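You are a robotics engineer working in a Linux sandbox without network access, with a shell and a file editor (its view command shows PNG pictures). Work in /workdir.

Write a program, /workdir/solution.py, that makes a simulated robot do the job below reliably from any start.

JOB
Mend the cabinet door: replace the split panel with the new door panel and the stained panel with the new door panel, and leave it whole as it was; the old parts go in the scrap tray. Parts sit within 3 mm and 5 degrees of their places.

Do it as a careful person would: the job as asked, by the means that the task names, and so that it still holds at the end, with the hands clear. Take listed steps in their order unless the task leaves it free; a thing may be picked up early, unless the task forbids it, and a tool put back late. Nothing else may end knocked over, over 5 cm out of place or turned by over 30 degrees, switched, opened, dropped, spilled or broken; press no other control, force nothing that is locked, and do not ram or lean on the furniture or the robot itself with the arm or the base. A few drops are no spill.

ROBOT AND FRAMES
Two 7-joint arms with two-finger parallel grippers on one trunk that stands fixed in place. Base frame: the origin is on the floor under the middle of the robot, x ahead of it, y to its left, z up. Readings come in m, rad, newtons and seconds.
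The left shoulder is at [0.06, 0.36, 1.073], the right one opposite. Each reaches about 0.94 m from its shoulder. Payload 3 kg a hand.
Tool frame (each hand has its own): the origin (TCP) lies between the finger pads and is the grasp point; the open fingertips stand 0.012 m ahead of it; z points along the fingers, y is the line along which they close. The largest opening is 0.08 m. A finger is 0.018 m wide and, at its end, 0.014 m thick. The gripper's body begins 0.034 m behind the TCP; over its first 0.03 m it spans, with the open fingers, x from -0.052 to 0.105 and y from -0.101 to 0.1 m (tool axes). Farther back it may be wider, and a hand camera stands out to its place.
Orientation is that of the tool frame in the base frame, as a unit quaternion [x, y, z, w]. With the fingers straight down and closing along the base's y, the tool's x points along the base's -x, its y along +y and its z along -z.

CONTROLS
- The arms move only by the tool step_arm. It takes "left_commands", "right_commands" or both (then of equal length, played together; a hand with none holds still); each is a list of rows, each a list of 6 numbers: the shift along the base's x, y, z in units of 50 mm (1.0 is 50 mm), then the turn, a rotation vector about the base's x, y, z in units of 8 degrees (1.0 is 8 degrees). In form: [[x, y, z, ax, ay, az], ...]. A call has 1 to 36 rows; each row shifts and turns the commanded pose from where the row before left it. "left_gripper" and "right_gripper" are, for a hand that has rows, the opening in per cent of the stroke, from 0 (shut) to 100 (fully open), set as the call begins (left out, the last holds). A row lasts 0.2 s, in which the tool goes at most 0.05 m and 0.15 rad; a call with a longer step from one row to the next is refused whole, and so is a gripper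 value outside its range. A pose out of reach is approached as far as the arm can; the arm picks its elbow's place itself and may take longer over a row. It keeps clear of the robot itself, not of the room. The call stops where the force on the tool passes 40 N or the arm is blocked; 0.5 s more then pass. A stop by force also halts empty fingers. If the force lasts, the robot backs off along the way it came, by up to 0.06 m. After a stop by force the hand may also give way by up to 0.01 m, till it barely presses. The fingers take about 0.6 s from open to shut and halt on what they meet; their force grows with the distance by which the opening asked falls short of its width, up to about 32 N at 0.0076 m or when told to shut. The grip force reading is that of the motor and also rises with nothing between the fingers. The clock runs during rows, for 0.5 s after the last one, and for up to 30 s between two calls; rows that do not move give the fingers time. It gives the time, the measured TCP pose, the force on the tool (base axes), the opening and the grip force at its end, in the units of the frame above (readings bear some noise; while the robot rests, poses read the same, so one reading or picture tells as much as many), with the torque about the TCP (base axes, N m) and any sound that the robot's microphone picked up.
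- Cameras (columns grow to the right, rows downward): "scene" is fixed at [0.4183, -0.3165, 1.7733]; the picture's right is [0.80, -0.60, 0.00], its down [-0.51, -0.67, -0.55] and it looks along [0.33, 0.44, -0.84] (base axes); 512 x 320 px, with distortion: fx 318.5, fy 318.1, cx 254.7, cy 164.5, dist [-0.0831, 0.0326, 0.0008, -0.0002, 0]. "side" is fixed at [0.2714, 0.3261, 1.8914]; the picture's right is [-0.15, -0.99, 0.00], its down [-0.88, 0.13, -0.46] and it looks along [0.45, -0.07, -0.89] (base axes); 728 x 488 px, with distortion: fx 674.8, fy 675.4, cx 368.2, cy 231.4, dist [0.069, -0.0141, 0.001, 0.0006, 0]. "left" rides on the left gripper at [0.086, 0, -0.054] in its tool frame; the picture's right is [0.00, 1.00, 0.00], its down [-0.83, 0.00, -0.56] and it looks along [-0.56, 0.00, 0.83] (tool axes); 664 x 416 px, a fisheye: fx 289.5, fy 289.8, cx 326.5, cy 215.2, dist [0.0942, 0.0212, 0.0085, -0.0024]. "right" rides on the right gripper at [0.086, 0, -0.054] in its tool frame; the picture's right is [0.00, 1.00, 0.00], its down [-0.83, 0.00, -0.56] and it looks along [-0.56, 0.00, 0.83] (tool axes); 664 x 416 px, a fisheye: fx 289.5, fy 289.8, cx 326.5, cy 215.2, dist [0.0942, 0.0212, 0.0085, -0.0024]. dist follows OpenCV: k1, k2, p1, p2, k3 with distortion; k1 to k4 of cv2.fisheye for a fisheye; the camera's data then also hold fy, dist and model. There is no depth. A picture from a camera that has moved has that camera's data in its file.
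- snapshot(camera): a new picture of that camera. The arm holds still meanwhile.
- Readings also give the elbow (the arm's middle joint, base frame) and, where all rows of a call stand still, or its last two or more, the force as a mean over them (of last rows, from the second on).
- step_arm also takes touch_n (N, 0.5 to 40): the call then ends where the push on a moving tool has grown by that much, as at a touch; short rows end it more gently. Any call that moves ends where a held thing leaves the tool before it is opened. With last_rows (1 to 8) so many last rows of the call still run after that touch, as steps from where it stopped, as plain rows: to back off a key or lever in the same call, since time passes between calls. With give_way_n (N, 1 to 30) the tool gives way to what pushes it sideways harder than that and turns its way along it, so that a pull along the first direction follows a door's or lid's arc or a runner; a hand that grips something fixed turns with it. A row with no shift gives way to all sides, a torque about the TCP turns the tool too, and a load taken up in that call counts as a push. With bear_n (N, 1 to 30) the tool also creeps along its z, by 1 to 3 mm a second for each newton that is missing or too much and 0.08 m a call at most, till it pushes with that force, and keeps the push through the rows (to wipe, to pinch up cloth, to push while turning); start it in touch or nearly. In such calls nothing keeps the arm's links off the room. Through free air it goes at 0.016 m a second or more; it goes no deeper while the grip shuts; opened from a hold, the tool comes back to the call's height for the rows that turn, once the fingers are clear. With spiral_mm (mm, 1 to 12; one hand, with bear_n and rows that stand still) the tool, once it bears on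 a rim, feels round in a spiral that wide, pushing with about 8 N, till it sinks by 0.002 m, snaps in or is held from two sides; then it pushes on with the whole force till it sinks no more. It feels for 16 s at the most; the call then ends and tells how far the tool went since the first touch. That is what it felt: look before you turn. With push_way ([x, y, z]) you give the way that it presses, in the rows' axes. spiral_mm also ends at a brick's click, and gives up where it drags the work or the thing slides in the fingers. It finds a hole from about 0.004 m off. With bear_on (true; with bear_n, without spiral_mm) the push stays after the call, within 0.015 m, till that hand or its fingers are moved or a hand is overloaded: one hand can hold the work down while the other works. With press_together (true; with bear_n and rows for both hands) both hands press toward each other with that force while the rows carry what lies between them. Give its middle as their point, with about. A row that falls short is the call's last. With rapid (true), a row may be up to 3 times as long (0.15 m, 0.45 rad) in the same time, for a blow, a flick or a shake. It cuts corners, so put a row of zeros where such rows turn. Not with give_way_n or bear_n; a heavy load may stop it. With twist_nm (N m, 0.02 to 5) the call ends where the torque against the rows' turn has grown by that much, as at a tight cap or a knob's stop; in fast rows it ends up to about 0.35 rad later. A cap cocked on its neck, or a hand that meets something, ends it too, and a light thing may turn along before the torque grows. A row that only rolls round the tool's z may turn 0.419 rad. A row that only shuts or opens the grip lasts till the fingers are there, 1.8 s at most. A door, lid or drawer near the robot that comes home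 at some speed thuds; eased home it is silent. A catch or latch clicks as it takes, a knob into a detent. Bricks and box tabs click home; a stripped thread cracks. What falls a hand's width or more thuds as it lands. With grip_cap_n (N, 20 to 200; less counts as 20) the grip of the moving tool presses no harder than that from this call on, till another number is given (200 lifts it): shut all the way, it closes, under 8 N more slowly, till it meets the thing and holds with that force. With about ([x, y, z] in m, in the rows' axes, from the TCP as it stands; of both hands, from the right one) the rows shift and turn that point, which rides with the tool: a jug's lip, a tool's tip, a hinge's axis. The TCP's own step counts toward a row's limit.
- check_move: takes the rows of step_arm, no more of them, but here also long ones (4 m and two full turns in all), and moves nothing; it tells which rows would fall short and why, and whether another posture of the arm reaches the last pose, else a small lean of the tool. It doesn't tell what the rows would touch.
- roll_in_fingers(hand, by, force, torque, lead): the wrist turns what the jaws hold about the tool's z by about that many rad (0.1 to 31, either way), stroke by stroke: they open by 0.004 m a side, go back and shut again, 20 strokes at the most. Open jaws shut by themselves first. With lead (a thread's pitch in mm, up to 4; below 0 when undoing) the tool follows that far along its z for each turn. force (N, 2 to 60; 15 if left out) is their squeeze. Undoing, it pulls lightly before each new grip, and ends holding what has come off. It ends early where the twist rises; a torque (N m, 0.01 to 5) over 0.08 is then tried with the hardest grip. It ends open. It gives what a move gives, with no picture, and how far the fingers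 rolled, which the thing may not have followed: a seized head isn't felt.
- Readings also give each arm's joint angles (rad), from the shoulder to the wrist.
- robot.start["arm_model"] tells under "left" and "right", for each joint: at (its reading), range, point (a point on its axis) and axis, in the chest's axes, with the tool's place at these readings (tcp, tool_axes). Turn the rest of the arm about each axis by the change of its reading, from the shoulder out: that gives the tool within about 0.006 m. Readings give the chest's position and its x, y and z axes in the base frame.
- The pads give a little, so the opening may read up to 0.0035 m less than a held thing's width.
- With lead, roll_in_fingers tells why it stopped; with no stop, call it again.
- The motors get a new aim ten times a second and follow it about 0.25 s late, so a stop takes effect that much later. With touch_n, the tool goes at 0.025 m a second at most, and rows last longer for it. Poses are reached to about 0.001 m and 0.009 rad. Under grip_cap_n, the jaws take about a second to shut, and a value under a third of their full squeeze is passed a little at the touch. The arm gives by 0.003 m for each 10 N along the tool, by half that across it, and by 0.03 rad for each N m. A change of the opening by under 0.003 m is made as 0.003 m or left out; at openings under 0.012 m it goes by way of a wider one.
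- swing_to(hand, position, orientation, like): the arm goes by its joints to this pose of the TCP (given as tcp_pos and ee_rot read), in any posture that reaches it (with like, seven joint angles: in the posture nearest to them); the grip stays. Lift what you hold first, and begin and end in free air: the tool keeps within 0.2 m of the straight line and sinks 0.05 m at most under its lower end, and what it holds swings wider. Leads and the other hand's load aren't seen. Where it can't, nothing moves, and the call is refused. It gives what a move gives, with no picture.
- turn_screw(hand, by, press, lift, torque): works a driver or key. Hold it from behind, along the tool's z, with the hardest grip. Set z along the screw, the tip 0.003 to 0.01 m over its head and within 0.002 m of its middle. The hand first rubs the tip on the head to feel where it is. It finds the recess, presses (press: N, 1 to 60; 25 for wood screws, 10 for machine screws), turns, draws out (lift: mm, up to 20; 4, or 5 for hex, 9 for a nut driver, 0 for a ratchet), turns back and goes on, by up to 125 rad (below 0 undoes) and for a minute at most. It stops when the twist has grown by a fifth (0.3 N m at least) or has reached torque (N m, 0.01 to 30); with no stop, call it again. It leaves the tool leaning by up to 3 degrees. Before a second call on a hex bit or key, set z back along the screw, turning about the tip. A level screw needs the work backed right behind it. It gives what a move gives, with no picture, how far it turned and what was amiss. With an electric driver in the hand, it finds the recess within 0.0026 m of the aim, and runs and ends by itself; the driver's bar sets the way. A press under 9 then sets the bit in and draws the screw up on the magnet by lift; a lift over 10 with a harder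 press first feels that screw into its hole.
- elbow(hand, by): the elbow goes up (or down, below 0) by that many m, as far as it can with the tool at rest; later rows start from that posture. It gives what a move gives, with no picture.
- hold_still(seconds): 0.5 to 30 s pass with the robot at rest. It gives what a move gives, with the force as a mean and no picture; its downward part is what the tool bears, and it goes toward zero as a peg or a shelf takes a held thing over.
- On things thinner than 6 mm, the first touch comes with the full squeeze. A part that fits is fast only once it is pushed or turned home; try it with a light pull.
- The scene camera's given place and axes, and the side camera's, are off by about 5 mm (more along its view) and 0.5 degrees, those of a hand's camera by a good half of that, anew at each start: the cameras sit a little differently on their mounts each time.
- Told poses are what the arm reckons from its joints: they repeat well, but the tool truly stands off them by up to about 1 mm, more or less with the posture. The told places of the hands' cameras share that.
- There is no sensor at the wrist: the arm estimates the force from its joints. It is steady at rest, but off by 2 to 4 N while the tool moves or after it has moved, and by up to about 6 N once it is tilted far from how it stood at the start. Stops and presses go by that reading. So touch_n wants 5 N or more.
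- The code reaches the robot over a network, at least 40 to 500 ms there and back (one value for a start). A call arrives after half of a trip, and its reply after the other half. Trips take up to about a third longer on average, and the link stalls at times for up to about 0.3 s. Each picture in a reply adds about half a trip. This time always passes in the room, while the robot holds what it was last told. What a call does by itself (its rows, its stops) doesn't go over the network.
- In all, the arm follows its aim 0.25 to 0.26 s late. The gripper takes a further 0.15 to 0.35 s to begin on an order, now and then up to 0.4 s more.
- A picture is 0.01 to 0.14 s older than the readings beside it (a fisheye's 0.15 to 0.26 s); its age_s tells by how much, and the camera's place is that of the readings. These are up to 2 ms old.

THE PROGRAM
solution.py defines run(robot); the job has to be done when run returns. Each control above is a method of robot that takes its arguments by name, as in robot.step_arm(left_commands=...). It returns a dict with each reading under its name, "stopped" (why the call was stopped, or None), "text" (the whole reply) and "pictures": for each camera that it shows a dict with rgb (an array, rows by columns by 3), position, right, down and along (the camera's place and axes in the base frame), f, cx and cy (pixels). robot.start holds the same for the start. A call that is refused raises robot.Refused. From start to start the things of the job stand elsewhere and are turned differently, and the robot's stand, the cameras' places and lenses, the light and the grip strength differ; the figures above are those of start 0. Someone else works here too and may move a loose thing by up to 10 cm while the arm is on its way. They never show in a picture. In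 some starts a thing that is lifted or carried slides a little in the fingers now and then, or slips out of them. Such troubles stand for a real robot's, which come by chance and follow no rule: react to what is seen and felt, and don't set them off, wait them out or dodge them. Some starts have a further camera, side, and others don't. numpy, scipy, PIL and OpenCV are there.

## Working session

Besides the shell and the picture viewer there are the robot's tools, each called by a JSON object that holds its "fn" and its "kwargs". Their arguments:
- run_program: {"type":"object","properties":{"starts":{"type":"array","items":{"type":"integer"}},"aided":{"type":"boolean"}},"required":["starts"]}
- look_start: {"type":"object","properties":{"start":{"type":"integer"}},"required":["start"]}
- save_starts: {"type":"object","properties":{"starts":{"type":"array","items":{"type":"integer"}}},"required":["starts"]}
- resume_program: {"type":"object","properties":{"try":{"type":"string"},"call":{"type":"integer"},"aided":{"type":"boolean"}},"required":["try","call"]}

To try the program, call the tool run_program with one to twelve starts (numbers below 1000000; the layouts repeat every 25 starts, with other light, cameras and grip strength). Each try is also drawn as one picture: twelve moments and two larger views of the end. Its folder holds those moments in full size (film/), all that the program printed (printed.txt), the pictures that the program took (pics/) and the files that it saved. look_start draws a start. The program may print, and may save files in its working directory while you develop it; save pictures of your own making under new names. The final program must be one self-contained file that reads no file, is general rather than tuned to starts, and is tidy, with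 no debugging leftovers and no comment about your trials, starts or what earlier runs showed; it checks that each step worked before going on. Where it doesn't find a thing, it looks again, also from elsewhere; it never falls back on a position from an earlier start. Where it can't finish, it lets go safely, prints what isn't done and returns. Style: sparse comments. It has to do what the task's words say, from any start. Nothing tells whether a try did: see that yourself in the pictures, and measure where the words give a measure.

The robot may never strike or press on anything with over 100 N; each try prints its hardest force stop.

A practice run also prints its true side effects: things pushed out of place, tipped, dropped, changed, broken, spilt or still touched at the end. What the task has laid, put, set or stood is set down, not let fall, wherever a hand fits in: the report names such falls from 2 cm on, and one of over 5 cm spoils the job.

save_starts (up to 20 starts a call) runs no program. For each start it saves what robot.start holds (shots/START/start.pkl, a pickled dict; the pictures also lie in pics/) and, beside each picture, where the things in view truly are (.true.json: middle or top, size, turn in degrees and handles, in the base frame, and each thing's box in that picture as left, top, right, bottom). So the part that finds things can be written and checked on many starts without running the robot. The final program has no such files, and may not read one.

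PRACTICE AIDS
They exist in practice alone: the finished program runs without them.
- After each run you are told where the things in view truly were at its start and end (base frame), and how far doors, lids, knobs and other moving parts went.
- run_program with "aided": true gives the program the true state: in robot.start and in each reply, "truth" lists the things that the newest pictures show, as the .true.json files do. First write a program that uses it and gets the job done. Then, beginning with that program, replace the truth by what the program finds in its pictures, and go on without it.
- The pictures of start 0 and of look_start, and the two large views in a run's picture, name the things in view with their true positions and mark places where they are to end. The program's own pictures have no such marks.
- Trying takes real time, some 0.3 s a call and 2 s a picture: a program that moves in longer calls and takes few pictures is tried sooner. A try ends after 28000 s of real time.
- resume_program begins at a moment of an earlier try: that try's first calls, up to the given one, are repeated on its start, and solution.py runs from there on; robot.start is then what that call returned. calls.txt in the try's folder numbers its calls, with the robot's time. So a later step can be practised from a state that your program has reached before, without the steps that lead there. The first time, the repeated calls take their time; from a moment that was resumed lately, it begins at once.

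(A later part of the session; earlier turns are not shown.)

```bash
cd /workdir && cat src/f_job.py
```

```text
# ---------------------------------------------------------------- the job

LEAN = 30
SWAY = (0.0012, 0, 0), (0, 0.0012, 0)


class Job(Retriever):
    def persist(self, step, *arguments):
        """Carry a step out, from wherever an earlier attempt left things."""
        for attempt in range(8):
            try:
                if not self.held:
                    self.work_with(self.cell.left)
                return step(*arguments, attempt)
            except Miss as miss:
                note('MISS', step.__name__, miss)
                last = miss
        raise Trouble(last)

    def aside(self, attempt):
        """A different small offset for each attempt at a narrow fit."""
        return 0.0012 * np.array([(0, 0), (0.5, -1), (-0.5, 1), (0, 0), (-1, -0.5), (1, 0.5), (0, -2), (0, 2)][attempt])

    def find_damage(self, attempt):
        """The seats of the split and the stained panel."""
        view = self.look_at_front((0, 0.04, -0.04)[attempt % 3])
        marks = [marking(view, panel) for panel in self.panels]
        note('marks', np.round(marks, 3), 'door', mm(self.door), 'mounts', mm(self.arm.mount.pose), mm(self.eye.mount.pose))
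        sound, split, stained = np.argsort(marks)
        if not marks[sound] < MARKED < marks[split]:
            raise Miss("the damaged panels cannot be told from the sound one")
        return split, stained

    # Opening the door

    def in_hole(self, peg):
        if peg is not self.held:
            self.find(peg)
            x, y, z = carry(inv(self.frame.pose @ PEG_SEATS[self.pegs.index(peg)]), peg.pose[:3, 3])
            peg.rest_on(self.frame if x > -0.02 and np.hypot(y, z) < 0.006 else None)
        return peg.base is self.frame

    def draw_peg(self, peg, attempt):
        if self.in_hole(peg):
            self.grasp(peg)
            if not self.shove(self.door @ PEG_SEATS[self.pegs.index(peg)] @ shift(-0.032), pace=0.003):
                self.let_go(self.frame)
                raise Miss("a peg does not come out")
        self.pick(peg)
        self.set_down()

    def lift_rail(self, attempt):
        self.find(self.rail)
        if self.held or self.rail.pose[2, 3] > self.bench[2, 3] + 0.07:
            self.pick(self.rail)
            self.set_down()

    def line_up(self, seat, attempt):
        """Bring the held part over its seat and measure it there. Gives its pose when seated, if the hand fits there."""
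        part = self.held

        def fitting():
            return self.facings(part, seat, inv(part.local), self.arm.gap)

        facing = (fitting() + [np.eye(4)])[0]
        self.bring(raised(self.door @ seat @ facing, self.clear_height(part, self.door @ seat, 0.028)))
        if not self.inspect(attempt):
            raise Miss("the held part cannot be made out")
        if not any(np.allclose(T, facing) for T in fitting()):
            self.set_down()
            raise Miss("the part had shifted in the fingers")
        return self.frame.pose @ seat @ facing

    def scrap_places(self, half):
        """Where the foot of a panel with these half sizes can go in the tray, the best place first."""
        tray = self.tray.pose @ turn("z", 180 * (self.tray.pose[0, 0] < 0))
        taken = np.array([carry(inv(tray), p.pose[:3, 3])[1] for p in self.panels if p.base is self.tray])
        rows = sorted((0.047, 0, -0.047, 0.024, -0.024), key=lambda y: np.maximum(0, 0.09 - abs(y - taken)).sum())
        for yaw, y, x in product((0, -10, -20, 10, 20), rows, (0.066, 0.058, 0.035)):
            foot = shift(x, y, TRAY_FLOOR + 0.012 * any(abs(y - taken) < 0.042 + half[1])) @ turn("z", yaw)
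            if (abs(carry(foot, lattice((0, -2 * half[2] - 0.01), (-half[1], half[1]), 0))) < (0.082, 0.095, 1)).all():
                yield tray @ foot

    def lay_down_path(self, foot, local, height, low):
        """Tool poses: with the panel leaning on its foot, then as the open lower finger lets it sink."""
        path = [foot @ shift(z=0.002) @ turn("y", -LEAN) @ shift(z=height / 2) @ inv(local)]
        start = inv(foot) @ path[0]
        ledge = carry(start, [0, 0.04 * np.sign(-start[0, 1]), PAD_Z[0]])
        radius, first = np.hypot(ledge[0], ledge[2]), np.arctan2(-ledge[0], ledge[2])
        for angle in np.linspace(first, np.arccos(low / radius), 4)[1:]:
            path.append(foot @ shift(-radius * np.sin(angle) - ledge[0], 0, radius * np.cos(angle) - ledge[2]) @ start)
        pivot = foot @ shift(-radius * np.sin(angle), 0, radius * np.cos(angle))
        overhang = max(height - radius, 0)
        return path + [pivot @ shift(-0.013 - overhang, 0, 0.002) @ turn("y", 7) @ inv(pivot) @ path[-1]]

    def hanging_panel(self):
        """A box round the held panel that lies about in line with the fingers: its pose in the hand, and its half sizes."""
        twins = [self.held.local @ T for T in turns((0, 180), "x", (0, 90, 180, 270))]
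        local = min(twins, key=lambda T: T[2, 2] - self.arm.side * T[0, 1])
        tip = np.degrees(np.arcsin(local[2, 1]))
        local = local @ turn("x", tip - np.clip(tip, -8, 8))
        return local, abs(inv(local) @ self.held.local)[:3, :3] @ PANEL_HALF

    def carry_low(self):
        """Carry the held panel along the door's front, just above the bench and behind the rail."""
        def lane(y, height):
            local, half = self.hanging_panel()
            return self.bench @ shift(-0.092, y, height) @ turn("y", -13) @ shift(z=half[2]) @ inv(local)

        panel, first = self.held, np.clip(carry(inv(self.bench), self.held.pose[:3, 3])[1], -0.11, 0.03)
        self.approach(self.rail, lambda: [lane(first, 0.065)])
        for height in 0.012, 0.026:
            path = [lane(y, height) for y in np.linspace(first, -0.11, 9)]
            if all(self.suits(T, self.arm.gap, margin=0.004) and self.room_for(panel, T @ panel.local) > 0.004 for T in path):
                note('lane', height)
                self.arm.travel(path[0], path[-1], pace=0.03)
                self.check_grip()
                break
        self.go(lane(-0.25, 0.066))

    def scrap_plan(self):
        """The tool's path that lays the held panel in the tray, and where the panel will then lie."""
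        local, half = self.hanging_panel()
        for stretch, low, foot in product((0.7, 0.71), (0.029, 0.033, 0.04, 0.05), list(self.scrap_places(half))):
            path = self.lay_down_path(foot, local, 2 * half[2], low)
            if (all(self.arm.reaches(T, stretch) for T in path + [raised(path[0], 0.08)])
                    and all(self.room_at(T, 0.08, ignore=self.panels) > 0.002 for T in path)):
                note('locate scrap', low, mm(inv(self.tray.pose) @ foot), stretch)
                return path, foot @ shift(0.0145 - half[2], 0, PANEL_HALF[0]) @ turn("y", -90) @ inv(local) @ self.held.local
        raise Trouble("the scrap tray is out of reach")

    def in_tray(self, panel):
        self.find(panel)
        inside = panel is not self.held and (abs(carry(inv(self.tray.pose), panel.pose[:3, 3])) < (0.06, 0.08, 0.04)).all()
        if inside:
            panel.rest_on(self.tray)
        return inside

    def scrap(self, index, attempt):
        def hover():
            return [raised(self.scrap_plan()[0][0], 0.065)]

        panel, seat = self.panels[index], PANEL_SEATS[index]
        if panel.base is None and not attempt:
            self.hunt(panel)
        if self.in_tray(panel):
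            return
        self.pick(panel)
        if np.linalg.norm((panel.pose - self.door @ seat)[:2, 3]) < 0.02:
            self.inspect(attempt)
        if carry(inv(self.bench), panel.pose[:3, 3])[1] > -0.18:
            self.carry_low()
        self.approach(self.tray, hover)
        if self.arm is self.cell.left and (attempt or self.held_gap < 0.008) and self.inspect(attempt):
            self.go(*hover())
        arm, (path, lying) = self.arm, self.scrap_plan()
        if arm.move(raised(path[0], 0.012), pace=0.01, touch_n=8):
            arm.move(path[0], pace=0.002, touch_n=6)
        self.check_grip()
        note('feed tray', round(1000 * (arm.pose[2, 3] - path[0][2, 3]), 1))
        if arm.pose[2, 3] > path[0][2, 3] + 0.03:
            arm.travel(raised(path[0], 0.08), pace=0.01)
            raise Miss("the panel does not come down in the tray")
        panel.rest_on(None)
        self.held = None
        for opening in 0.03, 0.055, 0.08:
            arm.move(opening=opening, wait=1)
        arm.move(*path[1:], pace=0.004, touch_n=10, wait=2)
        arm.travel(raised(arm.aim, 0.09), pace=0.02)
        view = self.look()
        score = best_fit(panel, [shift(x) @ lying for x in (0, 0.01, -0.015)], lambda: self.match(panel, [view], (8, 8, 3, 5, 5, 6)), 0.75)
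        note('match tray', round(score, 2), mm(inv(lying) @ panel.pose))
        if score < 0.45:
            self.lose(panel)
        if not self.in_tray(panel):
            raise Miss("an old panel is not in the tray")

    # Closing it

    def settle(self, seat, goal, height, slack):
        """Let go of the held part if it is down in its seat; otherwise take it out again."""
        part = self.held
        short = part.pose[2, 3] - goal[2, 3]
        note('feed short', round(short * 1000, 1))
        if short > slack:
            self.shove(raised(part.pose, height - short), pace=0.005)
            raise Miss("the part caught on its way in")
        if self.arm.gap > 0.03:  # The lower fingertip lets the rail down in front of the panels.
            self.arm.grip(self.arm.gap + 0.008)
            back = self.arm.aim @ shift(z=-0.014)
            self.arm.move(back, raised(back, -0.018), pace=0.003, touch_n=8)
        self.let_go(self.frame)
        part.local = seat

    def seated(self, part, seat, view):
        """Whether a view of the door's front shows a part down in its seat."""
        score = best_fit(part, [self.frame.pose @ raised(seat, height) for height in (0, 0.007, 0.016)],
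                         lambda: share(fit([(view, part)], {part: (0, 0.5, 4, 2, 0, 0)}, self.things)))
        distance, angle = apart(seat, part.local)
        note('seated', round(score, 2), mm(inv(seat) @ part.local))
        if score < 0.35:
            self.lose(part)
        return score >= 0.35 and distance < 0.0035 and angle < 3

    def fit_panel(self, panel, index, attempt):
        seat = PANEL_SEATS[index]
        self.pick(panel, seat)
        goal, side = self.line_up(seat, attempt), np.sign(seat[1, 3])
        # The panel's foot passes the stile's top, the muntins' tops and the end of the stile's slot.
        entries = [(0.149, 0.141, 0), (0.113, 0.106, 0.0003), (0.106, 0.098, -0.0008)] if side else [(0.113, 0.104, 0)]
        aim, path = shift(*self.aside(attempt)) @ goal, []
        for top, bottom, y in entries:
            path += [shift(0, side * y, top) @ aim] + wiggle(shift(0, side * y, top) @ aim, shift(0, side * y, bottom) @ aim, *SWAY)
        self.arm.travel(raised(path[0], 0.005) @ inv(panel.local), pace=0.01)
        self.shove(*path, raised(aim, -0.0015), pace=0.003, touch_n=9)
        self.settle(seat, goal, entries[0][0] + 0.005, 0.0045)
        if not self.seated(panel, seat, self.look_at_front(seat[1, 3])):
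            raise Miss("a new panel is not down in its seat")
        panel.local = seat

    def fit_rail(self, attempt):
        rail = self.rail
        self.pick(rail, RAIL_SEAT)
        goal = self.line_up(RAIL_SEAT, attempt)
        aim = shift(self.aside(attempt)[0]) @ self.frame.pose @ RAIL_SEAT
        facing, short = inv(self.frame.pose @ RAIL_SEAT) @ goal, 0.028 * (self.arm.gap > 0.03)

        def pose(y, height, tilt):
            return aim @ shift(0, y, height) @ turn("x", tilt) @ facing

        # One end goes in first and is drawn against its stile, which lines the other end up.
        self.arm.travel(pose(0.003, 0.059, 3) @ inv(rail.local), pace=0.01)
        if self.shove(*wiggle(pose(0.003, 0.055, 3), pose(0.003, 0.046, 3), *SWAY), pose(0.003, 0.042, 3), pace=0.002, touch_n=9):
            self.shove(pose(-0.0018, 0.042, 3), pace=0.0006, touch_n=6)
            y = carry(inv(aim), rail.pose[:3, 3])[1] - 0.0005
            note('rail y', round(y * 1000, 1))
            self.shove(*wiggle(pose(y, 0.042, 3), pose(y, 0.035, 0), SWAY[0], (0, 0, 0)), pose(y + 0.0005, short - 0.0015, 0),
                       pace=0.002, touch_n=12)
        self.gauge([self.look()])
        self.settle(RAIL_SEAT, raised(goal, short), 0.06 - short, 0.002)
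        if not self.seated(rail, RAIL_SEAT, self.look_at_front()):
            raise Miss("the rail is not down in its seat")
        rail.local = RAIL_SEAT

    def start_peg(self, peg):
        """Take a peg from the bench and push it into its hole as far as the grip will."""
        arm, seat = self.arm, PEG_SEATS[self.pegs.index(peg)]
        self.pick(peg)
        if apart(peg.local, inv(PEG_GRIP))[1] > 20:
            self.set_down()
            raise Miss("a peg had to be taken anew")
        self.bring(self.door @ seat @ shift(-0.036))
        self.gauge([self.look()])
        hole = self.frame.pose @ seat

        def depth():
            return carry(inv(hole), peg.pose[:3, 3])[0]

        def along(distance):
            return shift(*distance * hole[:3, 0]) @ peg.pose

        arm.travel(hole @ shift(-0.025) @ inv(peg.local), pace=0.006)
        self.shove(*wiggle(hole @ shift(-0.022), hole @ shift(-0.011), SWAY[1], (0, 0, 0.0012)), hole @ shift(-0.008), pace=0.002, touch_n=9)
        for _ in range(2):
            if depth() < -0.0105:
                arm.move(wait=2, bear_n=9, spiral_mm=3, push_way=hole[:3, 0].tolist())
        self.check_grip()
        note('peg depth', round(depth() * 1000, 1))
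        if depth() < -0.0115:
            self.shove(along(-0.032 - depth()), pace=0.004)
            raise Miss("a peg does not enter its hole")
        self.shove(along(0.003 - depth()), pace=0.0015, touch_n=12)
        note('snap', arm.heard("snap"))
        self.shove(along(-0.0015), pace=0.003)
        self.let_go(self.frame)

    def fit_peg(self, peg, attempt):
        arm, seat = self.arm, PEG_SEATS[self.pegs.index(peg)]
        if not self.in_hole(peg):
            self.start_peg(peg)
        above = raised(self.door @ seat @ PEG_GRIP, 0.055)
        self.go(above, 0.036)
        # The side of the shut fingers presses it home.
        home, back = self.frame.pose @ seat @ shift(-0.029, 0, 0.003), self.standing_out(peg, self.look()) + 0.008
        self.go(home @ shift(-back, 0, 0.03) @ DOWN, 0)
        if arm.move(home @ shift(-back) @ DOWN, pace=0.004, touch_n=8):
            arm.move(home @ shift(0.009) @ DOWN, pace=0.0015, touch_n=28)
            note('snap', arm.heard("snap"))
        arm.travel(home @ shift(-back, 0, 0.01) @ DOWN, pace=0.005)
        self.go(above, 0.036)
        if self.standing_out(peg, self.look()) > 0.0015:
            raise Miss("a peg does not go home")

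    def check_door(self, attempt):
        view = self.look_at_front((0, 0.04, -0.04)[attempt % 3], 0.14)
        marks = [marking(view, Thing(PANEL, self.frame.pose @ seat)) for seat in PANEL_SEATS]
        note('marks', np.round(marks, 3))
        if max(marks) > MARKED:
            raise Miss("a panel in the door does not look sound")

    def steps(self):
        """The job's steps, as (what it is, method, arguments)."""
        split, stained = self.persist(self.find_damage)
        first, second = sorted(self.spares, key=lambda p: p.pose[0, 3])
        return [("draw the first peg", self.draw_peg, self.pegs[0]),
                ("draw the second peg", self.draw_peg, self.pegs[1]),
                ("lift the rail off", self.lift_rail),
                ("scrap the split panel", self.scrap, split),
                ("fit the first new panel", self.fit_panel, first, split),
                ("scrap the stained panel", self.scrap, stained),
                ("fit the second new panel", self.fit_panel, second, stained),
                ("put the rail back", self.fit_rail),
                ("put the first peg back", self.fit_peg, self.pegs[0]),
                ("put the second peg back", self.fit_peg, self.pegs[1]),
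                ("check the door", self.check_door)]

    def can_wait(self, step, *arguments):
        """Whether a step that is held up may be left till the others are done."""
        return not self.held and (step == self.fit_peg or step == self.scrap and not self.panels[arguments[0]].base)

    def mend(self):
        steps, waiting = [("find the parts and mend the door",)], 0
        try:
            self.persist(self.survey)
            steps = self.steps()
            while steps:
                try:
                    self.persist(*steps[0][1:])
                    steps, waiting = steps[1:], 0
                except Trouble as trouble:
                    note('MISS waits', trouble)
                    steps, waiting = steps[1:] + steps[:1], waiting + 1
                    if waiting == len(steps) or not self.can_wait(*steps[-1][1:]):
                        raise
        except Trouble as trouble:
            self.stand_down()
            print(f"Stopped because {trouble}. Not done: {', '.join(step[0] for step in steps)}.")


def run(robot):
    Job(robot).mend()
```

```bash
cd /workdir && cat src/d_scene.py src/e_hand.py
```

```text
# ---------------------------------------------------------------- the bench as seen

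ALONG = turn("z", -90) @ DOWN
MOUNT_SPREAD = (3, 3, 4, 0.4, 0.4, 0.4)


def share(tally):
    matched, seen = np.sum(tally, 0)
    return matched / (seen + 10)


def best_fit(thing, poses, fitter, enough=1.0):
    """Fit a thing from each of some poses, and leave it where the fit scored best. Gives that score."""
    best = 0, thing.pose
    for tried, thing.pose in enumerate(poses, 1):
        best = max(best, (fitter(), thing.pose), key=lambda found: found[0])
        if best[0] > enough - 0.002 * tried:
            break
    score, thing.pose = best
    return score


class Scene:
    """What stands on the bench, kept up to date from pictures, and the moves among it."""

    def __init__(self, robot):
        self.cell = Cell(robot)
        self.arm, self.eye = self.cell.left, self.cell.right
        self.door = np.eye(4)
        self.frame = Thing(FRAME, np.eye(4))
        self.rail = Thing(RAIL, RAIL_SEAT, self.frame)
        self.pegs = [Thing(PEG, seat, self.frame) for seat in PEG_SEATS]
        self.panels = [Thing(PANEL, seat, self.frame) for seat in PANEL_SEATS]
        self.jig = Thing(JIG, np.eye(4), self.frame)
        self.things = [self.frame, self.jig, self.rail, *self.pegs, *self.panels]
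        self.tray, self.stand = Thing(TRAY, np.eye(4)), Thing(STAND, np.eye(4))
        self.spares = [Thing(PANEL, seat, self.stand) for seat in STAND_SEATS]
        self.held, self.held_gap, self.blocked = None, 0, []
        self.clutter = self.brink = np.zeros((0, 3))

    @property
    def bench(self):
        return level(self.door) @ shift(z=TABLE_Z)

    def without(self, *things):
        return [t for t in self.things if t not in things]

    # Moving

    def room_at(self, tool, gap, ignore=()):
        """The gap between the scene and the hand at a pose."""
        return room(self.arm.body(tool, gap), self.without(self.held, *ignore) + [Thing(BENCH, self.bench)])

    def room_for(self, part, pose):
        return room([Thing(part.solids, pose)], self.without(part))

    def clear_height(self, part, pose, margin=0.02):
        """How far a part has to rise from a pose to be clear of everything."""
        return next((z for z in np.arange(margin, 0.25, 0.005) if self.room_for(part, raised(pose, z)) > margin), 0.25)

    def go(self, goal, opening=None):
        """Take the hand and its load to a goal, by the lowest way that is clear."""
        arm, start = self.arm, self.arm.aim

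        def spare(tool):
            hand = self.room_at(tool, max(arm.gap, opening or 0))
            return min(hand, self.room_for(self.held, tool @ self.held.local) - 0.01) if self.held else hand

        def clear(first, last, ends):
            poses = arm.route(first, [last])
            between = (blend(a, b, k) for a, b in zip(poses, poses[1:])
                       for k in np.linspace(0, 1, int(np.dot(apart(a, b), (70, 0.15))) + 2))
            return all(spare(T) > min([0.015] + [gap - 0.002 + 0.2 * apart(T, end)[0] for gap, end in ends]) for T in between)

        path = [goal]
        if not clear(start, goal, [(spare(T), T) for T in (start, goal)]):
            for z in np.arange(max(start[2, 3], goal[2, 3]), max(start[2, 3], goal[2, 3], 1.12) + 0.001, 0.015):
                path = [raised(start, z - start[2, 3]), raised(goal, z - goal[2, 3]), goal]
                if clear(*path[:2], []):
                    break
        arrived = arm.travel(*path, opening=opening)
        if not arrived:
            arm.back_off()
        self.check_grip()
        if not arrived:
            raise Miss("the arm did not get where it was sent")

    def realign(self, goal, opening=None):
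        """Go to a goal unless the hand is about there."""
        distance, angle = apart(self.arm.aim, goal)
        if distance > 0.012 or angle > 10:
            self.go(goal, opening)

    def work_with(self, arm):
        if arm is not self.arm:
            self.go(self.arm.park, 0.08)
            self.arm, self.eye = arm, self.arm

    def check_grip(self):
        part = self.held
        if part and self.arm.gap < 0.003:
            self.lose(part)
            raise Miss("a part slipped out of the fingers")
        if part and part.solids is PANEL and self.arm.gap < 0.008 < self.held_gap:
            part.local = shift(z=0.025) @ part.local  # It has slid till it hangs by its thin rim.
            self.held_gap = self.arm.gap

    def lose(self, part):
        part.rest_on(None)
        self.held, self.things = None, self.without(part)

    # Seeing

    def door_pairs(self, views):
        return [(v, t) for v in views for t in [self.frame] + [self.rail] * (self.rail.base is self.frame)]

    def look(self):
        """A picture from the working hand, with the door's pose refreshed from it."""
        view = self.arm.look()
        self.frame.pose = self.door
        fit(self.door_pairs([view]), {self.frame: (0.8, 0.8, 0.4, 0, 0.1, 0.1)}, self.things, (4, 3, 2))
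        return view

    def look_at_front(self, y=0.0, distance=0.12):
        self.go(self.door @ shift(-distance, y, 0.16) @ turn("y", -30) @ DOWN, 0.08)
        return self.look()

    def find_door(self):
        spots = mesh((0.55, 0.91, 25), (-0.1, 0.65, 51), (0.78, 0.9, 9))
        for x, y, yaw in (0.55, 0.3, 0), (0.45, 0.15, 0), (0.45, 0.45, 0), (0.5, 0.3, -25):
            if self.arm.travel(shift(x, y, 1.08) @ turn("z", yaw) @ DOWN, opening=0.08):
                view = self.arm.look()
                for self.frame.pose in search([view], [], DOOR_PATTERN, spots, turns(range(-30, 31, 10)), (15, 15, 15, 0, 0, 10)):
                    tally = fit(self.door_pairs([view]), {self.frame: (15, 15, 15, 0, 0, 3)}, self.things, (16, 12, 8, 5, 3, 2))
                    if share(tally) > 0.55:
                        return view
        raise Trouble("the door was not found")

    def calibrate(self):
        """Fit the door and the cameras' mounts to views from several sides."""
        arm, eye = self.arm, self.eye
        eye.travel(eye.park)
        views = [self.find_door()]
        for place in (shift(-0.12, 0, 0.16) @ turn("y", -30) @ DOWN, shift(-0.05, -0.08, 0.17) @ turn("z", 70) @ DOWN,
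                      shift(0, 0, 0.17) @ ALONG, shift(-0.05, 0.08, 0.17) @ turn("z", -70) @ DOWN, None):
            pairs = self.door_pairs(views) + [(views[0], finger) for finger in views[0].hands[:2]]
            tally = fit(pairs, {self.frame: (8, 8, 8, 0, 0, 2), arm.mount: MOUNT_SPREAD}, self.things, (14, 10, 6, 4, 3, 2))
            self.door = self.frame.pose
            if place is not None:
                self.go(self.door @ place)
                views.append(arm.look())
        note('calib', round(share(tally), 2))
        if share(tally) < 0.6:
            raise Miss("the door does not look as it should")
        views.append(eye.look())
        fit([(views[-1], t) for t in [self.frame, self.rail] + views[-1].hands[:2]], {eye.mount: MOUNT_SPREAD},
            self.things, (16, 12, 8, 5, 3, 2))
        return views

    def riders(self, thing):
        return [thing] + [t for t in self.spares if t.base is thing]

    def match(self, thing, views, spread=(8, 8, 0.5, 0, 0, 6)):
        """Fit a thing from where it is thought to be (spread in base axes); how well its outline bears that out."""
        base, foot, riders = thing.base, Thing([], shift(*thing.pose[:3, 3])), self.riders(thing)
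        thing.rest_on(foot)
        tally = fit([(v, t) for v in views for t in riders], {foot: spread}, self.without(*riders) + riders, (12, 8, 5, 3, 2, 2))
        thing.rest_on(base)
        return share(tally)

    def berths(self, part):
        """Poses that a dropped part may have fallen into, where its colour alone does not give it away."""
        door = self.frame.pose
        if part.solids is PEG:
            return [door @ PEG_SEATS[self.pegs.index(part)] @ shift(-out) for out in (0, 0.005, 0.01, 0.015)]
        if part.solids is RAIL:
            return [raised(door @ RAIL_SEAT, z) for z in (0, 0.02, 0.04)]
        poses = [raised(door @ seat, z) for seat, z in product(PANEL_SEATS, (0, 0.05, 0.1))]
        poses += [self.stand.pose @ seat @ shift(y=y) for seat, y in product(STAND_SEATS, (-0.015, 0, 0.015))]
        if part in self.panels:
            poses += [self.tray.pose @ shift(x, y, 0.014) @ turn("z", yaw) @ turn("y", 90)
                      for x, y, yaw in product((-0.024, 0, 0.024), (-0.048, -0.024, 0, 0.024, 0.048), range(0, 180, 30))]
        return [pose for pose in poses if room([Thing(PANEL, pose)], [t for t in self.without(part) if t.solids is PANEL
                                                                      and t.base is not self.tray]) > 0]

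    def locate(self, thing, views):
        """Search the views for a thing. False leaves its pose as it was."""
        before, others = thing.pose, self.without(*self.riders(thing))
        pattern, rotations, spread, twists = next(how for solids, *how in SEARCHES if solids is thing.solids)
        step, floor, tumbles = spread[0] / 1000, self.bench[2, 3], spread[2] > 0
        spots = lattice(np.arange(0.52, 0.94, step), np.arange(-0.35, 0.85, step),
                        floor + (np.arange(0.006, 0.21, step) if tumbles else 0))
        if thing.solids is PEG:
            drops = cast(np.array([0, 0, 1000]), unit(spots - [0, 0, 1000]), [t for t in others if t.solids in (JIG, TRAY, STAND)])[0]
            spots[:, 2] = np.maximum(floor, 1000 - drops) + PEG_REST
        bench = Thing(BENCH, self.bench)
        guesses = [pose @ twist for pose in search(views, others + [bench], pattern, spots, rotations, spread, floor) for twist in twists]
        guesses += self.berths(thing) if thing not in (self.tray, self.stand) else []

        def fitter():
            score = self.match(thing, views, (8, 8, 8, 8, 8, 8) if tumbles else (8, 8, 0.5, 0, 0, 6))
            if thing in self.panels and max(marking(view, thing) for view in views) < 2 * MARKED:
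                return 0
            return score * (not tumbles or room([thing], [self.jig, bench]) > -0.005)

        score = best_fit(thing, guesses, fitter)
        note('locate', thing.solids[0].colour, len(views), round(score, 2), mm(thing.pose))
        if score < 0.55:
            thing.pose = before
        return score >= 0.55

    def hunt(self, thing):
        """Look for a thing from one place after another, beginning where it was last seen."""
        last = np.clip(carry(inv(self.bench), thing.pose[:3, 3])[1], -0.25, 0.3)
        self.things, views = self.without(*self.riders(thing)), []
        for x, y, yaw in [(-0.1, last, 0), (-0.08, last - 0.1, 70), (-0.05, last + 0.05, -80), (0.05, 0.8 * last, -90),
                          (-0.1, 0.28, 0), (0.03, 0.3, -90), (-0.1, 0, 0), (0.03, -0.12, -90), (-0.1, -0.28, 0)]:
            self.go(self.bench @ shift(x, y, 0.3) @ turn("z", yaw) @ DOWN, None if self.held else 0.08)
            views.append(self.look())
            if (len(views) > 2 or thing.solids not in (RAIL, PANEL)) and self.locate(thing, views):
                self.things += self.riders(thing)
                return self.map_clutter(views)
        raise Trouble("a part is nowhere to be seen")

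    def map_clutter(self, views):
        """Note where the bench ends, and where something unknown stands on it."""
        across = np.arange(-0.8, 0.8, 0.015)
        spots = carry(self.bench, lattice(np.arange(BENCH_EDGE + 0.02, 0.4, 0.015), across, 0)).reshape(-1, len(across), 3)
        exposed, bare = np.zeros((2, *spots.shape[:2]), bool)
        for view in views:
            pixels = view.project(spots)
            u, v = np.moveaxis(np.clip(pixels.round(), 0, view.size - 1).astype(int), -1, 0)
            exposed |= view.covers(pixels) & np.isinf(minimum_filter(view.backdrop(self.things)[0], 7)[v // 3, u // 3])
            bare |= view.covers(pixels) & (view.map("bench")[v, u] > 0.3)
        beyond = bare.sum(0) < 0.25 * exposed.sum(0)
        self.brink = np.r_[spots[:, beyond].reshape(-1, 3), carry(self.bench, lattice(BENCH_EDGE, across, 0))]
        self.clutter = np.concatenate([spots[exposed & ~bare & ~beyond] + [0, 0, z] for z in (0.006, 0.04, 0.08)])

    def find(self, thing):
        if thing not in self.things:
            self.hunt(thing)

    def approach(self, thing, hover):
        """Go to hover(), a pose and an opening that depend on the thing, till a picture from there confirms the thing."""
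        for _ in range(4):
            before = thing.pose
            self.go(*hover())
            view = self.look()
            score = 1 if thing is self.frame else self.match(thing, [view])
            distance, angle = apart(before, thing.pose)
            note('match', thing.solids[0].colour, round(score, 2), round(distance * 1000, 1), round(angle, 1))
            if score < 0.58:
                self.hunt(thing)
            elif distance < 0.008 and angle < 9:
                self.realign(*hover())
                return view
        raise Miss("a part does not stay where it was seen")

    def survey(self, attempt):
        """Find the door, the stand and the tray."""
        self.things = self.without(self.tray, *self.riders(self.stand))
        views = self.calibrate()
        self.go(self.bench @ shift(-0.05, 0.29, 0.29) @ DOWN)
        above_stand = self.look()
        for thing, seen_in, side in (self.stand, [views[0], above_stand], 0.3), (self.tray, [views[0], views[3], views[-1]], -0.35):
            thing.pose = self.bench @ shift(y=side)
            if self.locate(thing, seen_in):
                self.things += self.riders(thing)
            self.find(thing)

    def gauge(self, views):
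        """Measure how the held part sits in the fingers; how well the last view bears that out."""
        part, start, tool = self.held, self.held.pose, self.arm.pose
        if part.solids is PEG:
            spread, guesses = (3, 0.4, 3, 0, 6, 0.7), lattice(0, (0, 0.003), (0, -12, 12))
        else:
            pinched = abs(part.local[1, :3]) > 0.7
            spread = np.r_[np.where(pinched, 0.3, 6), np.where(pinched, 5, 0.4)]
            guesses = lattice(np.linspace(-0.056, 0.056, 9), (0, 0.01, -0.01, 0.02), (0, -8, 8, -20, 20, -35, 35))
        poses = [tool @ shift(aside, 0, out) @ turn("y", tip) @ inv(tool) @ start
                 for aside, out, tip in sorted(guesses, key=lambda g: np.dot(abs(g), (1, 0.5, 0.001)))]
        score = best_fit(part, poses, lambda: share(fit([(v, part) for v in views], {part: spread}, self.things, (7, 5, 3, 2, 2))[-1:]), 0.75)
        note('gauge', round(score, 2), mm(inv(start) @ part.pose))
        if score < 0.4:
            part.pose = start
        return score >= 0.4

    def inspect(self, attempt):
        """Measure the held part against the door, with the other hand's camera in front. True if it was made out."""
        _, along, height = carry(inv(self.door), self.held.pose[:3, 3])
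        y, yaw = (-0.28, 50) if on_its_side(self.arm.pose) else (-0.12 if along > -0.05 else along - 0.17, 25)
        place = shift(-0.18, y - 0.03 * (attempt % 2), height + 0.115) @ turn("z", yaw) @ turn("y", -35) @ DOWN
        self.eye.travel(level(self.door) @ place)
        views = [self.look(), self.eye.look()]
        self.eye.travel(self.eye.park)
        self.arm.update()
        self.check_grip()
        self.arm.pose = views[0].tool
        fit([(views[1], t) for t in [self.frame] + views[1].hands[:2]], {self.eye.mount: (1.5, 1.5, 1.5, 0.3, 0.3, 0.3)}, self.things)
        return self.gauge(views)


# ---------------------------------------------------------------- handling

FINGERTIP = 0.0135
SPARE = 0.022
PEG_GRIP = shift(-0.0125, 0, 0.003) @ DOWN


def grips_from_top(solids, width, depths, offsets, tilts, tip=0):
    """Grips on the faces of an upright part, as (tool pose, width), the deepest and straightest first."""
    def cost(choice):
        depth, offset, tilt, yaw = choice
        return -250 * depth + 50 * abs(offset) + abs(tilt - 0.1) / 15 + yaw / 400

    part = Thing(solids, turn("x", tip))
    grips = [turn("z", yaw) @ shift(0, offset, part.points()[:, 2].max() - depth) @ turn("x", tilt) @ ALONG
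             for depth, offset, tilt, yaw in sorted(product(depths, offsets, tilts, (0, 180)), key=cost)]
    return [(inv(part.pose) @ grip, width) for grip in grips if room([Thing(PALM, grip)], [part]) > 0.0015]


def peg_grip(yaw, tilt):
    """A grip on a lying peg. A slanting one squares the peg up as the fingers shut."""
    slant, tip = abs(np.sin(np.radians(yaw))), np.radians(tilt)
    x, width = (-0.0125, 0.0148) if slant < 0.1 else (-0.009, 0.023) if slant < 0.9 else (0.0005, 0.04)
    return shift(x, 0, FINGERTIP * np.cos(tip) + 0.009 * abs(np.sin(tip)) - PEG_REST) @ turn("z", yaw) @ turn("y", tilt) @ DOWN, width


PEG_GRIPS = [peg_grip(yaw, tilt) for tilt in (0, -30, 30, -45, 45) for yaw in (0, 180, 90, -90, 30, -30, 150, -150, 50, -50, 130, -130)]
EDGE_GRIPS = [(turn("z", 180) @ shift(-0.0055, offset) @ turn("z", 15) @ turn("y", -90) @ ALONG, 0.041) for offset in (0, -0.015, 0.015)]
RAIL_GRIPS = grips_from_top(RAIL, 0.021, (0.025, 0.018, 0.012), (0, 0.03, -0.03, 0.075, -0.075), (0, 20)) + EDGE_GRIPS
PANEL_GRIPS = grips_from_top(PANEL, 0.012, (0.027, 0.023, 0.018, 0.012), (0, 0.012, -0.012, 0.02, -0.02), (0, 12, 20, -12))
CROSS_GRIPS = [grip for tip in (90, -90) for grip in grips_from_top(PANEL, 0.012, (0.025, 0.018), (0, 0.025, -0.025), (0,), tip)]


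class Handler(Scene):
    """Picking parts up and putting them down."""

    def suits(self, tool, gap, ignore=(), stretch=0.71, margin=0.001):
        return all(self.arm.reaches(T, stretch) and self.room_at(T, gap, ignore) > margin
                   for T in (tool, tool @ shift(z=-0.02), tool @ shift(z=-0.05)))

    def facings(self, part, seat, grip, width, margin=0.001, ways=(0, 180)):
        """The ways round in which a grip lets the hand take a part to its seat."""
        seat = raised(self.door @ seat, 0.04 * (width > 0.03))  # Under a rail's edge a finger needs room.
        return [T for T in turns(ways) if self.suits(seat @ T @ grip, width + SPARE, [part], margin=margin)]

    def choose(self, part, seat=None):
        """The best grip, if any, that is clear and within reach where the part lies, and at its seat if one is given."""
        if part.solids is PEG:
            if part.base is self.frame:
                return PEG_GRIP, 0.0145
            grips = PEG_GRIPS
        else:
            grips = RAIL_GRIPS if part.solids is RAIL else PANEL_GRIPS + CROSS_GRIPS
            twins = turns((0, 180), "x", (0, 180) if part.solids is PANEL else (0,))
            part.pose = max((part.pose @ twin for twin in twins), key=lambda T: 4 * T[2, 2] - 2 * T[0, 2] + T[0, 0] + T[2, 0])
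        limits = (0.69, 0.004), (0.708, 0.004), (0.708, 0.002)
        for again, way, (stretch, margin), (grip, width) in product((False, True), (0, 180), limits, grips):
            if (again == any(grip is other for other in self.blocked) and self.suits(part.pose @ grip, width + SPARE, [part], stretch, 0.002)
                    and (seat is None or self.facings(part, seat, grip, width, margin, [way]))):
                return grip, width
        return None

    def take(self, part, grip, width):
        """Count a part as held if the shut fingers stand as far apart as it is wide."""
        if abs(self.arm.gap - width) < 0.003:
            part.base, part.local, self.held, self.held_gap = self.arm, inv(grip), part, self.arm.gap
            self.blocked = []
        return self.held is part

    def grasp(self, part, seat=None):
        def plan():
            choice = self.choose(part, seat)
            if not choice:
                raise Miss("a part lies where the fingers cannot take it")
            return choice

        def hover():
            grip, width = plan()
            return part.pose @ grip @ shift(z=-0.065), width + SPARE

        arm = self.arm
        self.find(part)
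        view = self.approach(part.base or part, hover)
        if part.base is self.stand and share(fit([(view, part)], {part: (0.7, 5, 0.5, 0, 0.7, 0.7)}, self.things)) < 0.35:
            self.lose(part)
            raise Miss("a new panel is not in the stand")
        if part.base is self.frame and part.solids is PEG:
            self.standing_out(part, view)
        self.realign(*hover())
        grip, width = plan()
        tool = part.pose @ grip
        note('grip', mm(grip @ inv(ALONG)), width)
        arm.travel(tool @ shift(z=-0.04), pace=0.01, opening=width + SPARE)
        if arm.move(tool, pace=0.004, touch_n=9):
            arm.grip(0)
            if self.take(part, grip, width):
                return
            if arm.gap < 0.003:
                self.lose(part)
        else:
            self.blocked.append(grip)
        arm.grip(width + SPARE)
        arm.travel(tool @ shift(z=-0.065), pace=0.01)
        raise Miss("the fingers missed the part")

    def pick(self, part, seat=None):
        """Have a part in the hand, clear of everything."""
        if self.held is not part:
            self.grasp(part, seat)
            if not self.shove(raised(part.pose, self.clear_height(part, part.pose)), pace=0.006):
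                raise Miss("a part caught as it was lifted")

    def shove(self, *goals, **options):
        """Move the held part through some poses. True if nothing stopped it."""
        done = self.arm.move(*[goal @ inv(self.held.local) for goal in goals], **options)
        self.check_grip()
        return done

    def bring(self, goal):
        local = self.held.local
        self.go(goal @ inv(local))
        if self.held.local is not local:
            self.go(goal @ inv(self.held.local))

    def let_go(self, base=None):
        self.held.rest_on(base)
        self.held = None
        self.arm.grip(self.arm.gap + SPARE)
        self.arm.travel(self.arm.aim @ shift(z=-0.06), pace=0.01)

    def resting_places(self, part):
        if part.solids is PANEL:
            return [self.stand.pose @ seat @ T for T in turns((0, 180)) for seat in STAND_SEATS]
        if part.solids is RAIL:
            stance = shift(z=0.021) if self.arm.gap < 0.03 else shift(z=0.0105) @ turn("y", -90)
            return [self.bench @ shift(-0.123, y) @ T @ stance for T in turns((0, 180)) for y in (0, -0.03, 0.03, -0.06, 0.06, -0.09, 0.09)]
        side = SIDES[self.pegs.index(part)]
        spots = [(-0.097, 0.225), (-0.115, 0.225), (-0.097, 0.26)] + list(product((-0.08, -0.122), (0.16, 0.12, 0.08, 0.05, 0.2)))
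        return [self.bench @ shift(x, side * y, PEG_REST) for x, y in spots]

    def set_down(self):
        """Put the held part on the first of its resting places that is free."""
        part, arm = self.held, self.arm

        def tool_at(place):
            tool = place @ inv(part.local)
            return raised(tool, max(0, self.bench[2, 3] + FINGERTIP - tool[2, 3]))

        for place in self.resting_places(part):
            if self.room_for(part, place) < (0.0005 if part.solids is PANEL else 0.004) or not self.suits(tool_at(place), arm.gap + SPARE):
                continue
            above = raised(place, self.clear_height(part, place))
            self.bring(above)
            if part.solids is not PANEL:
                self.gauge([self.look()])
            tool = tool_at(place)
            if arm.move(above @ inv(part.local), raised(tool, 0.01), pace=0.005, touch_n=8):
                arm.move(tool, pace=0.002, touch_n=7)
            self.check_grip()
            if arm.pose[2, 3] > tool[2, 3] + 0.004:
                self.shove(above, pace=0.005)
                continue
            self.let_go()
            part.pose = place
            score = self.match(part, [self.look()])
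            note('match set', round(score, 2), mm(inv(place) @ part.pose))
            if score < 0.5:
                self.hunt(part)
            return
        raise Trouble("there is no free place to put a part down")

    def standing_out(self, peg, view):
        """How far a peg in the door stands out of its seat."""
        seat = PEG_SEATS[self.pegs.index(peg)]
        score = best_fit(peg, self.berths(peg), lambda: share(fit([(view, peg)], {peg: (3, 0, 0, 0, 0, 0)}, self.things)))
        note('peg out', round(score, 2), mm(inv(seat) @ peg.local)[0])
        if score < 0.3:
            self.lose(peg)
            raise Miss("a peg is not in its hole")
        return seat[0, 3] - peg.local[0, 3]

    def stand_down(self):
        """Put down whatever is held, and take the hand away."""
        arm = self.arm
        with suppress(Trouble):
            if self.held:
                self.set_down()
        with suppress(Trouble):
            if self.held:
                arm.move(raised(arm.aim, self.bench[2, 3] - arm.aim[2, 3]), pace=0.004, touch_n=6)
                self.let_go()
            arm.travel(raised(arm.aim, max(0, 1.08 - arm.aim[2, 3])), pace=0.02)
```

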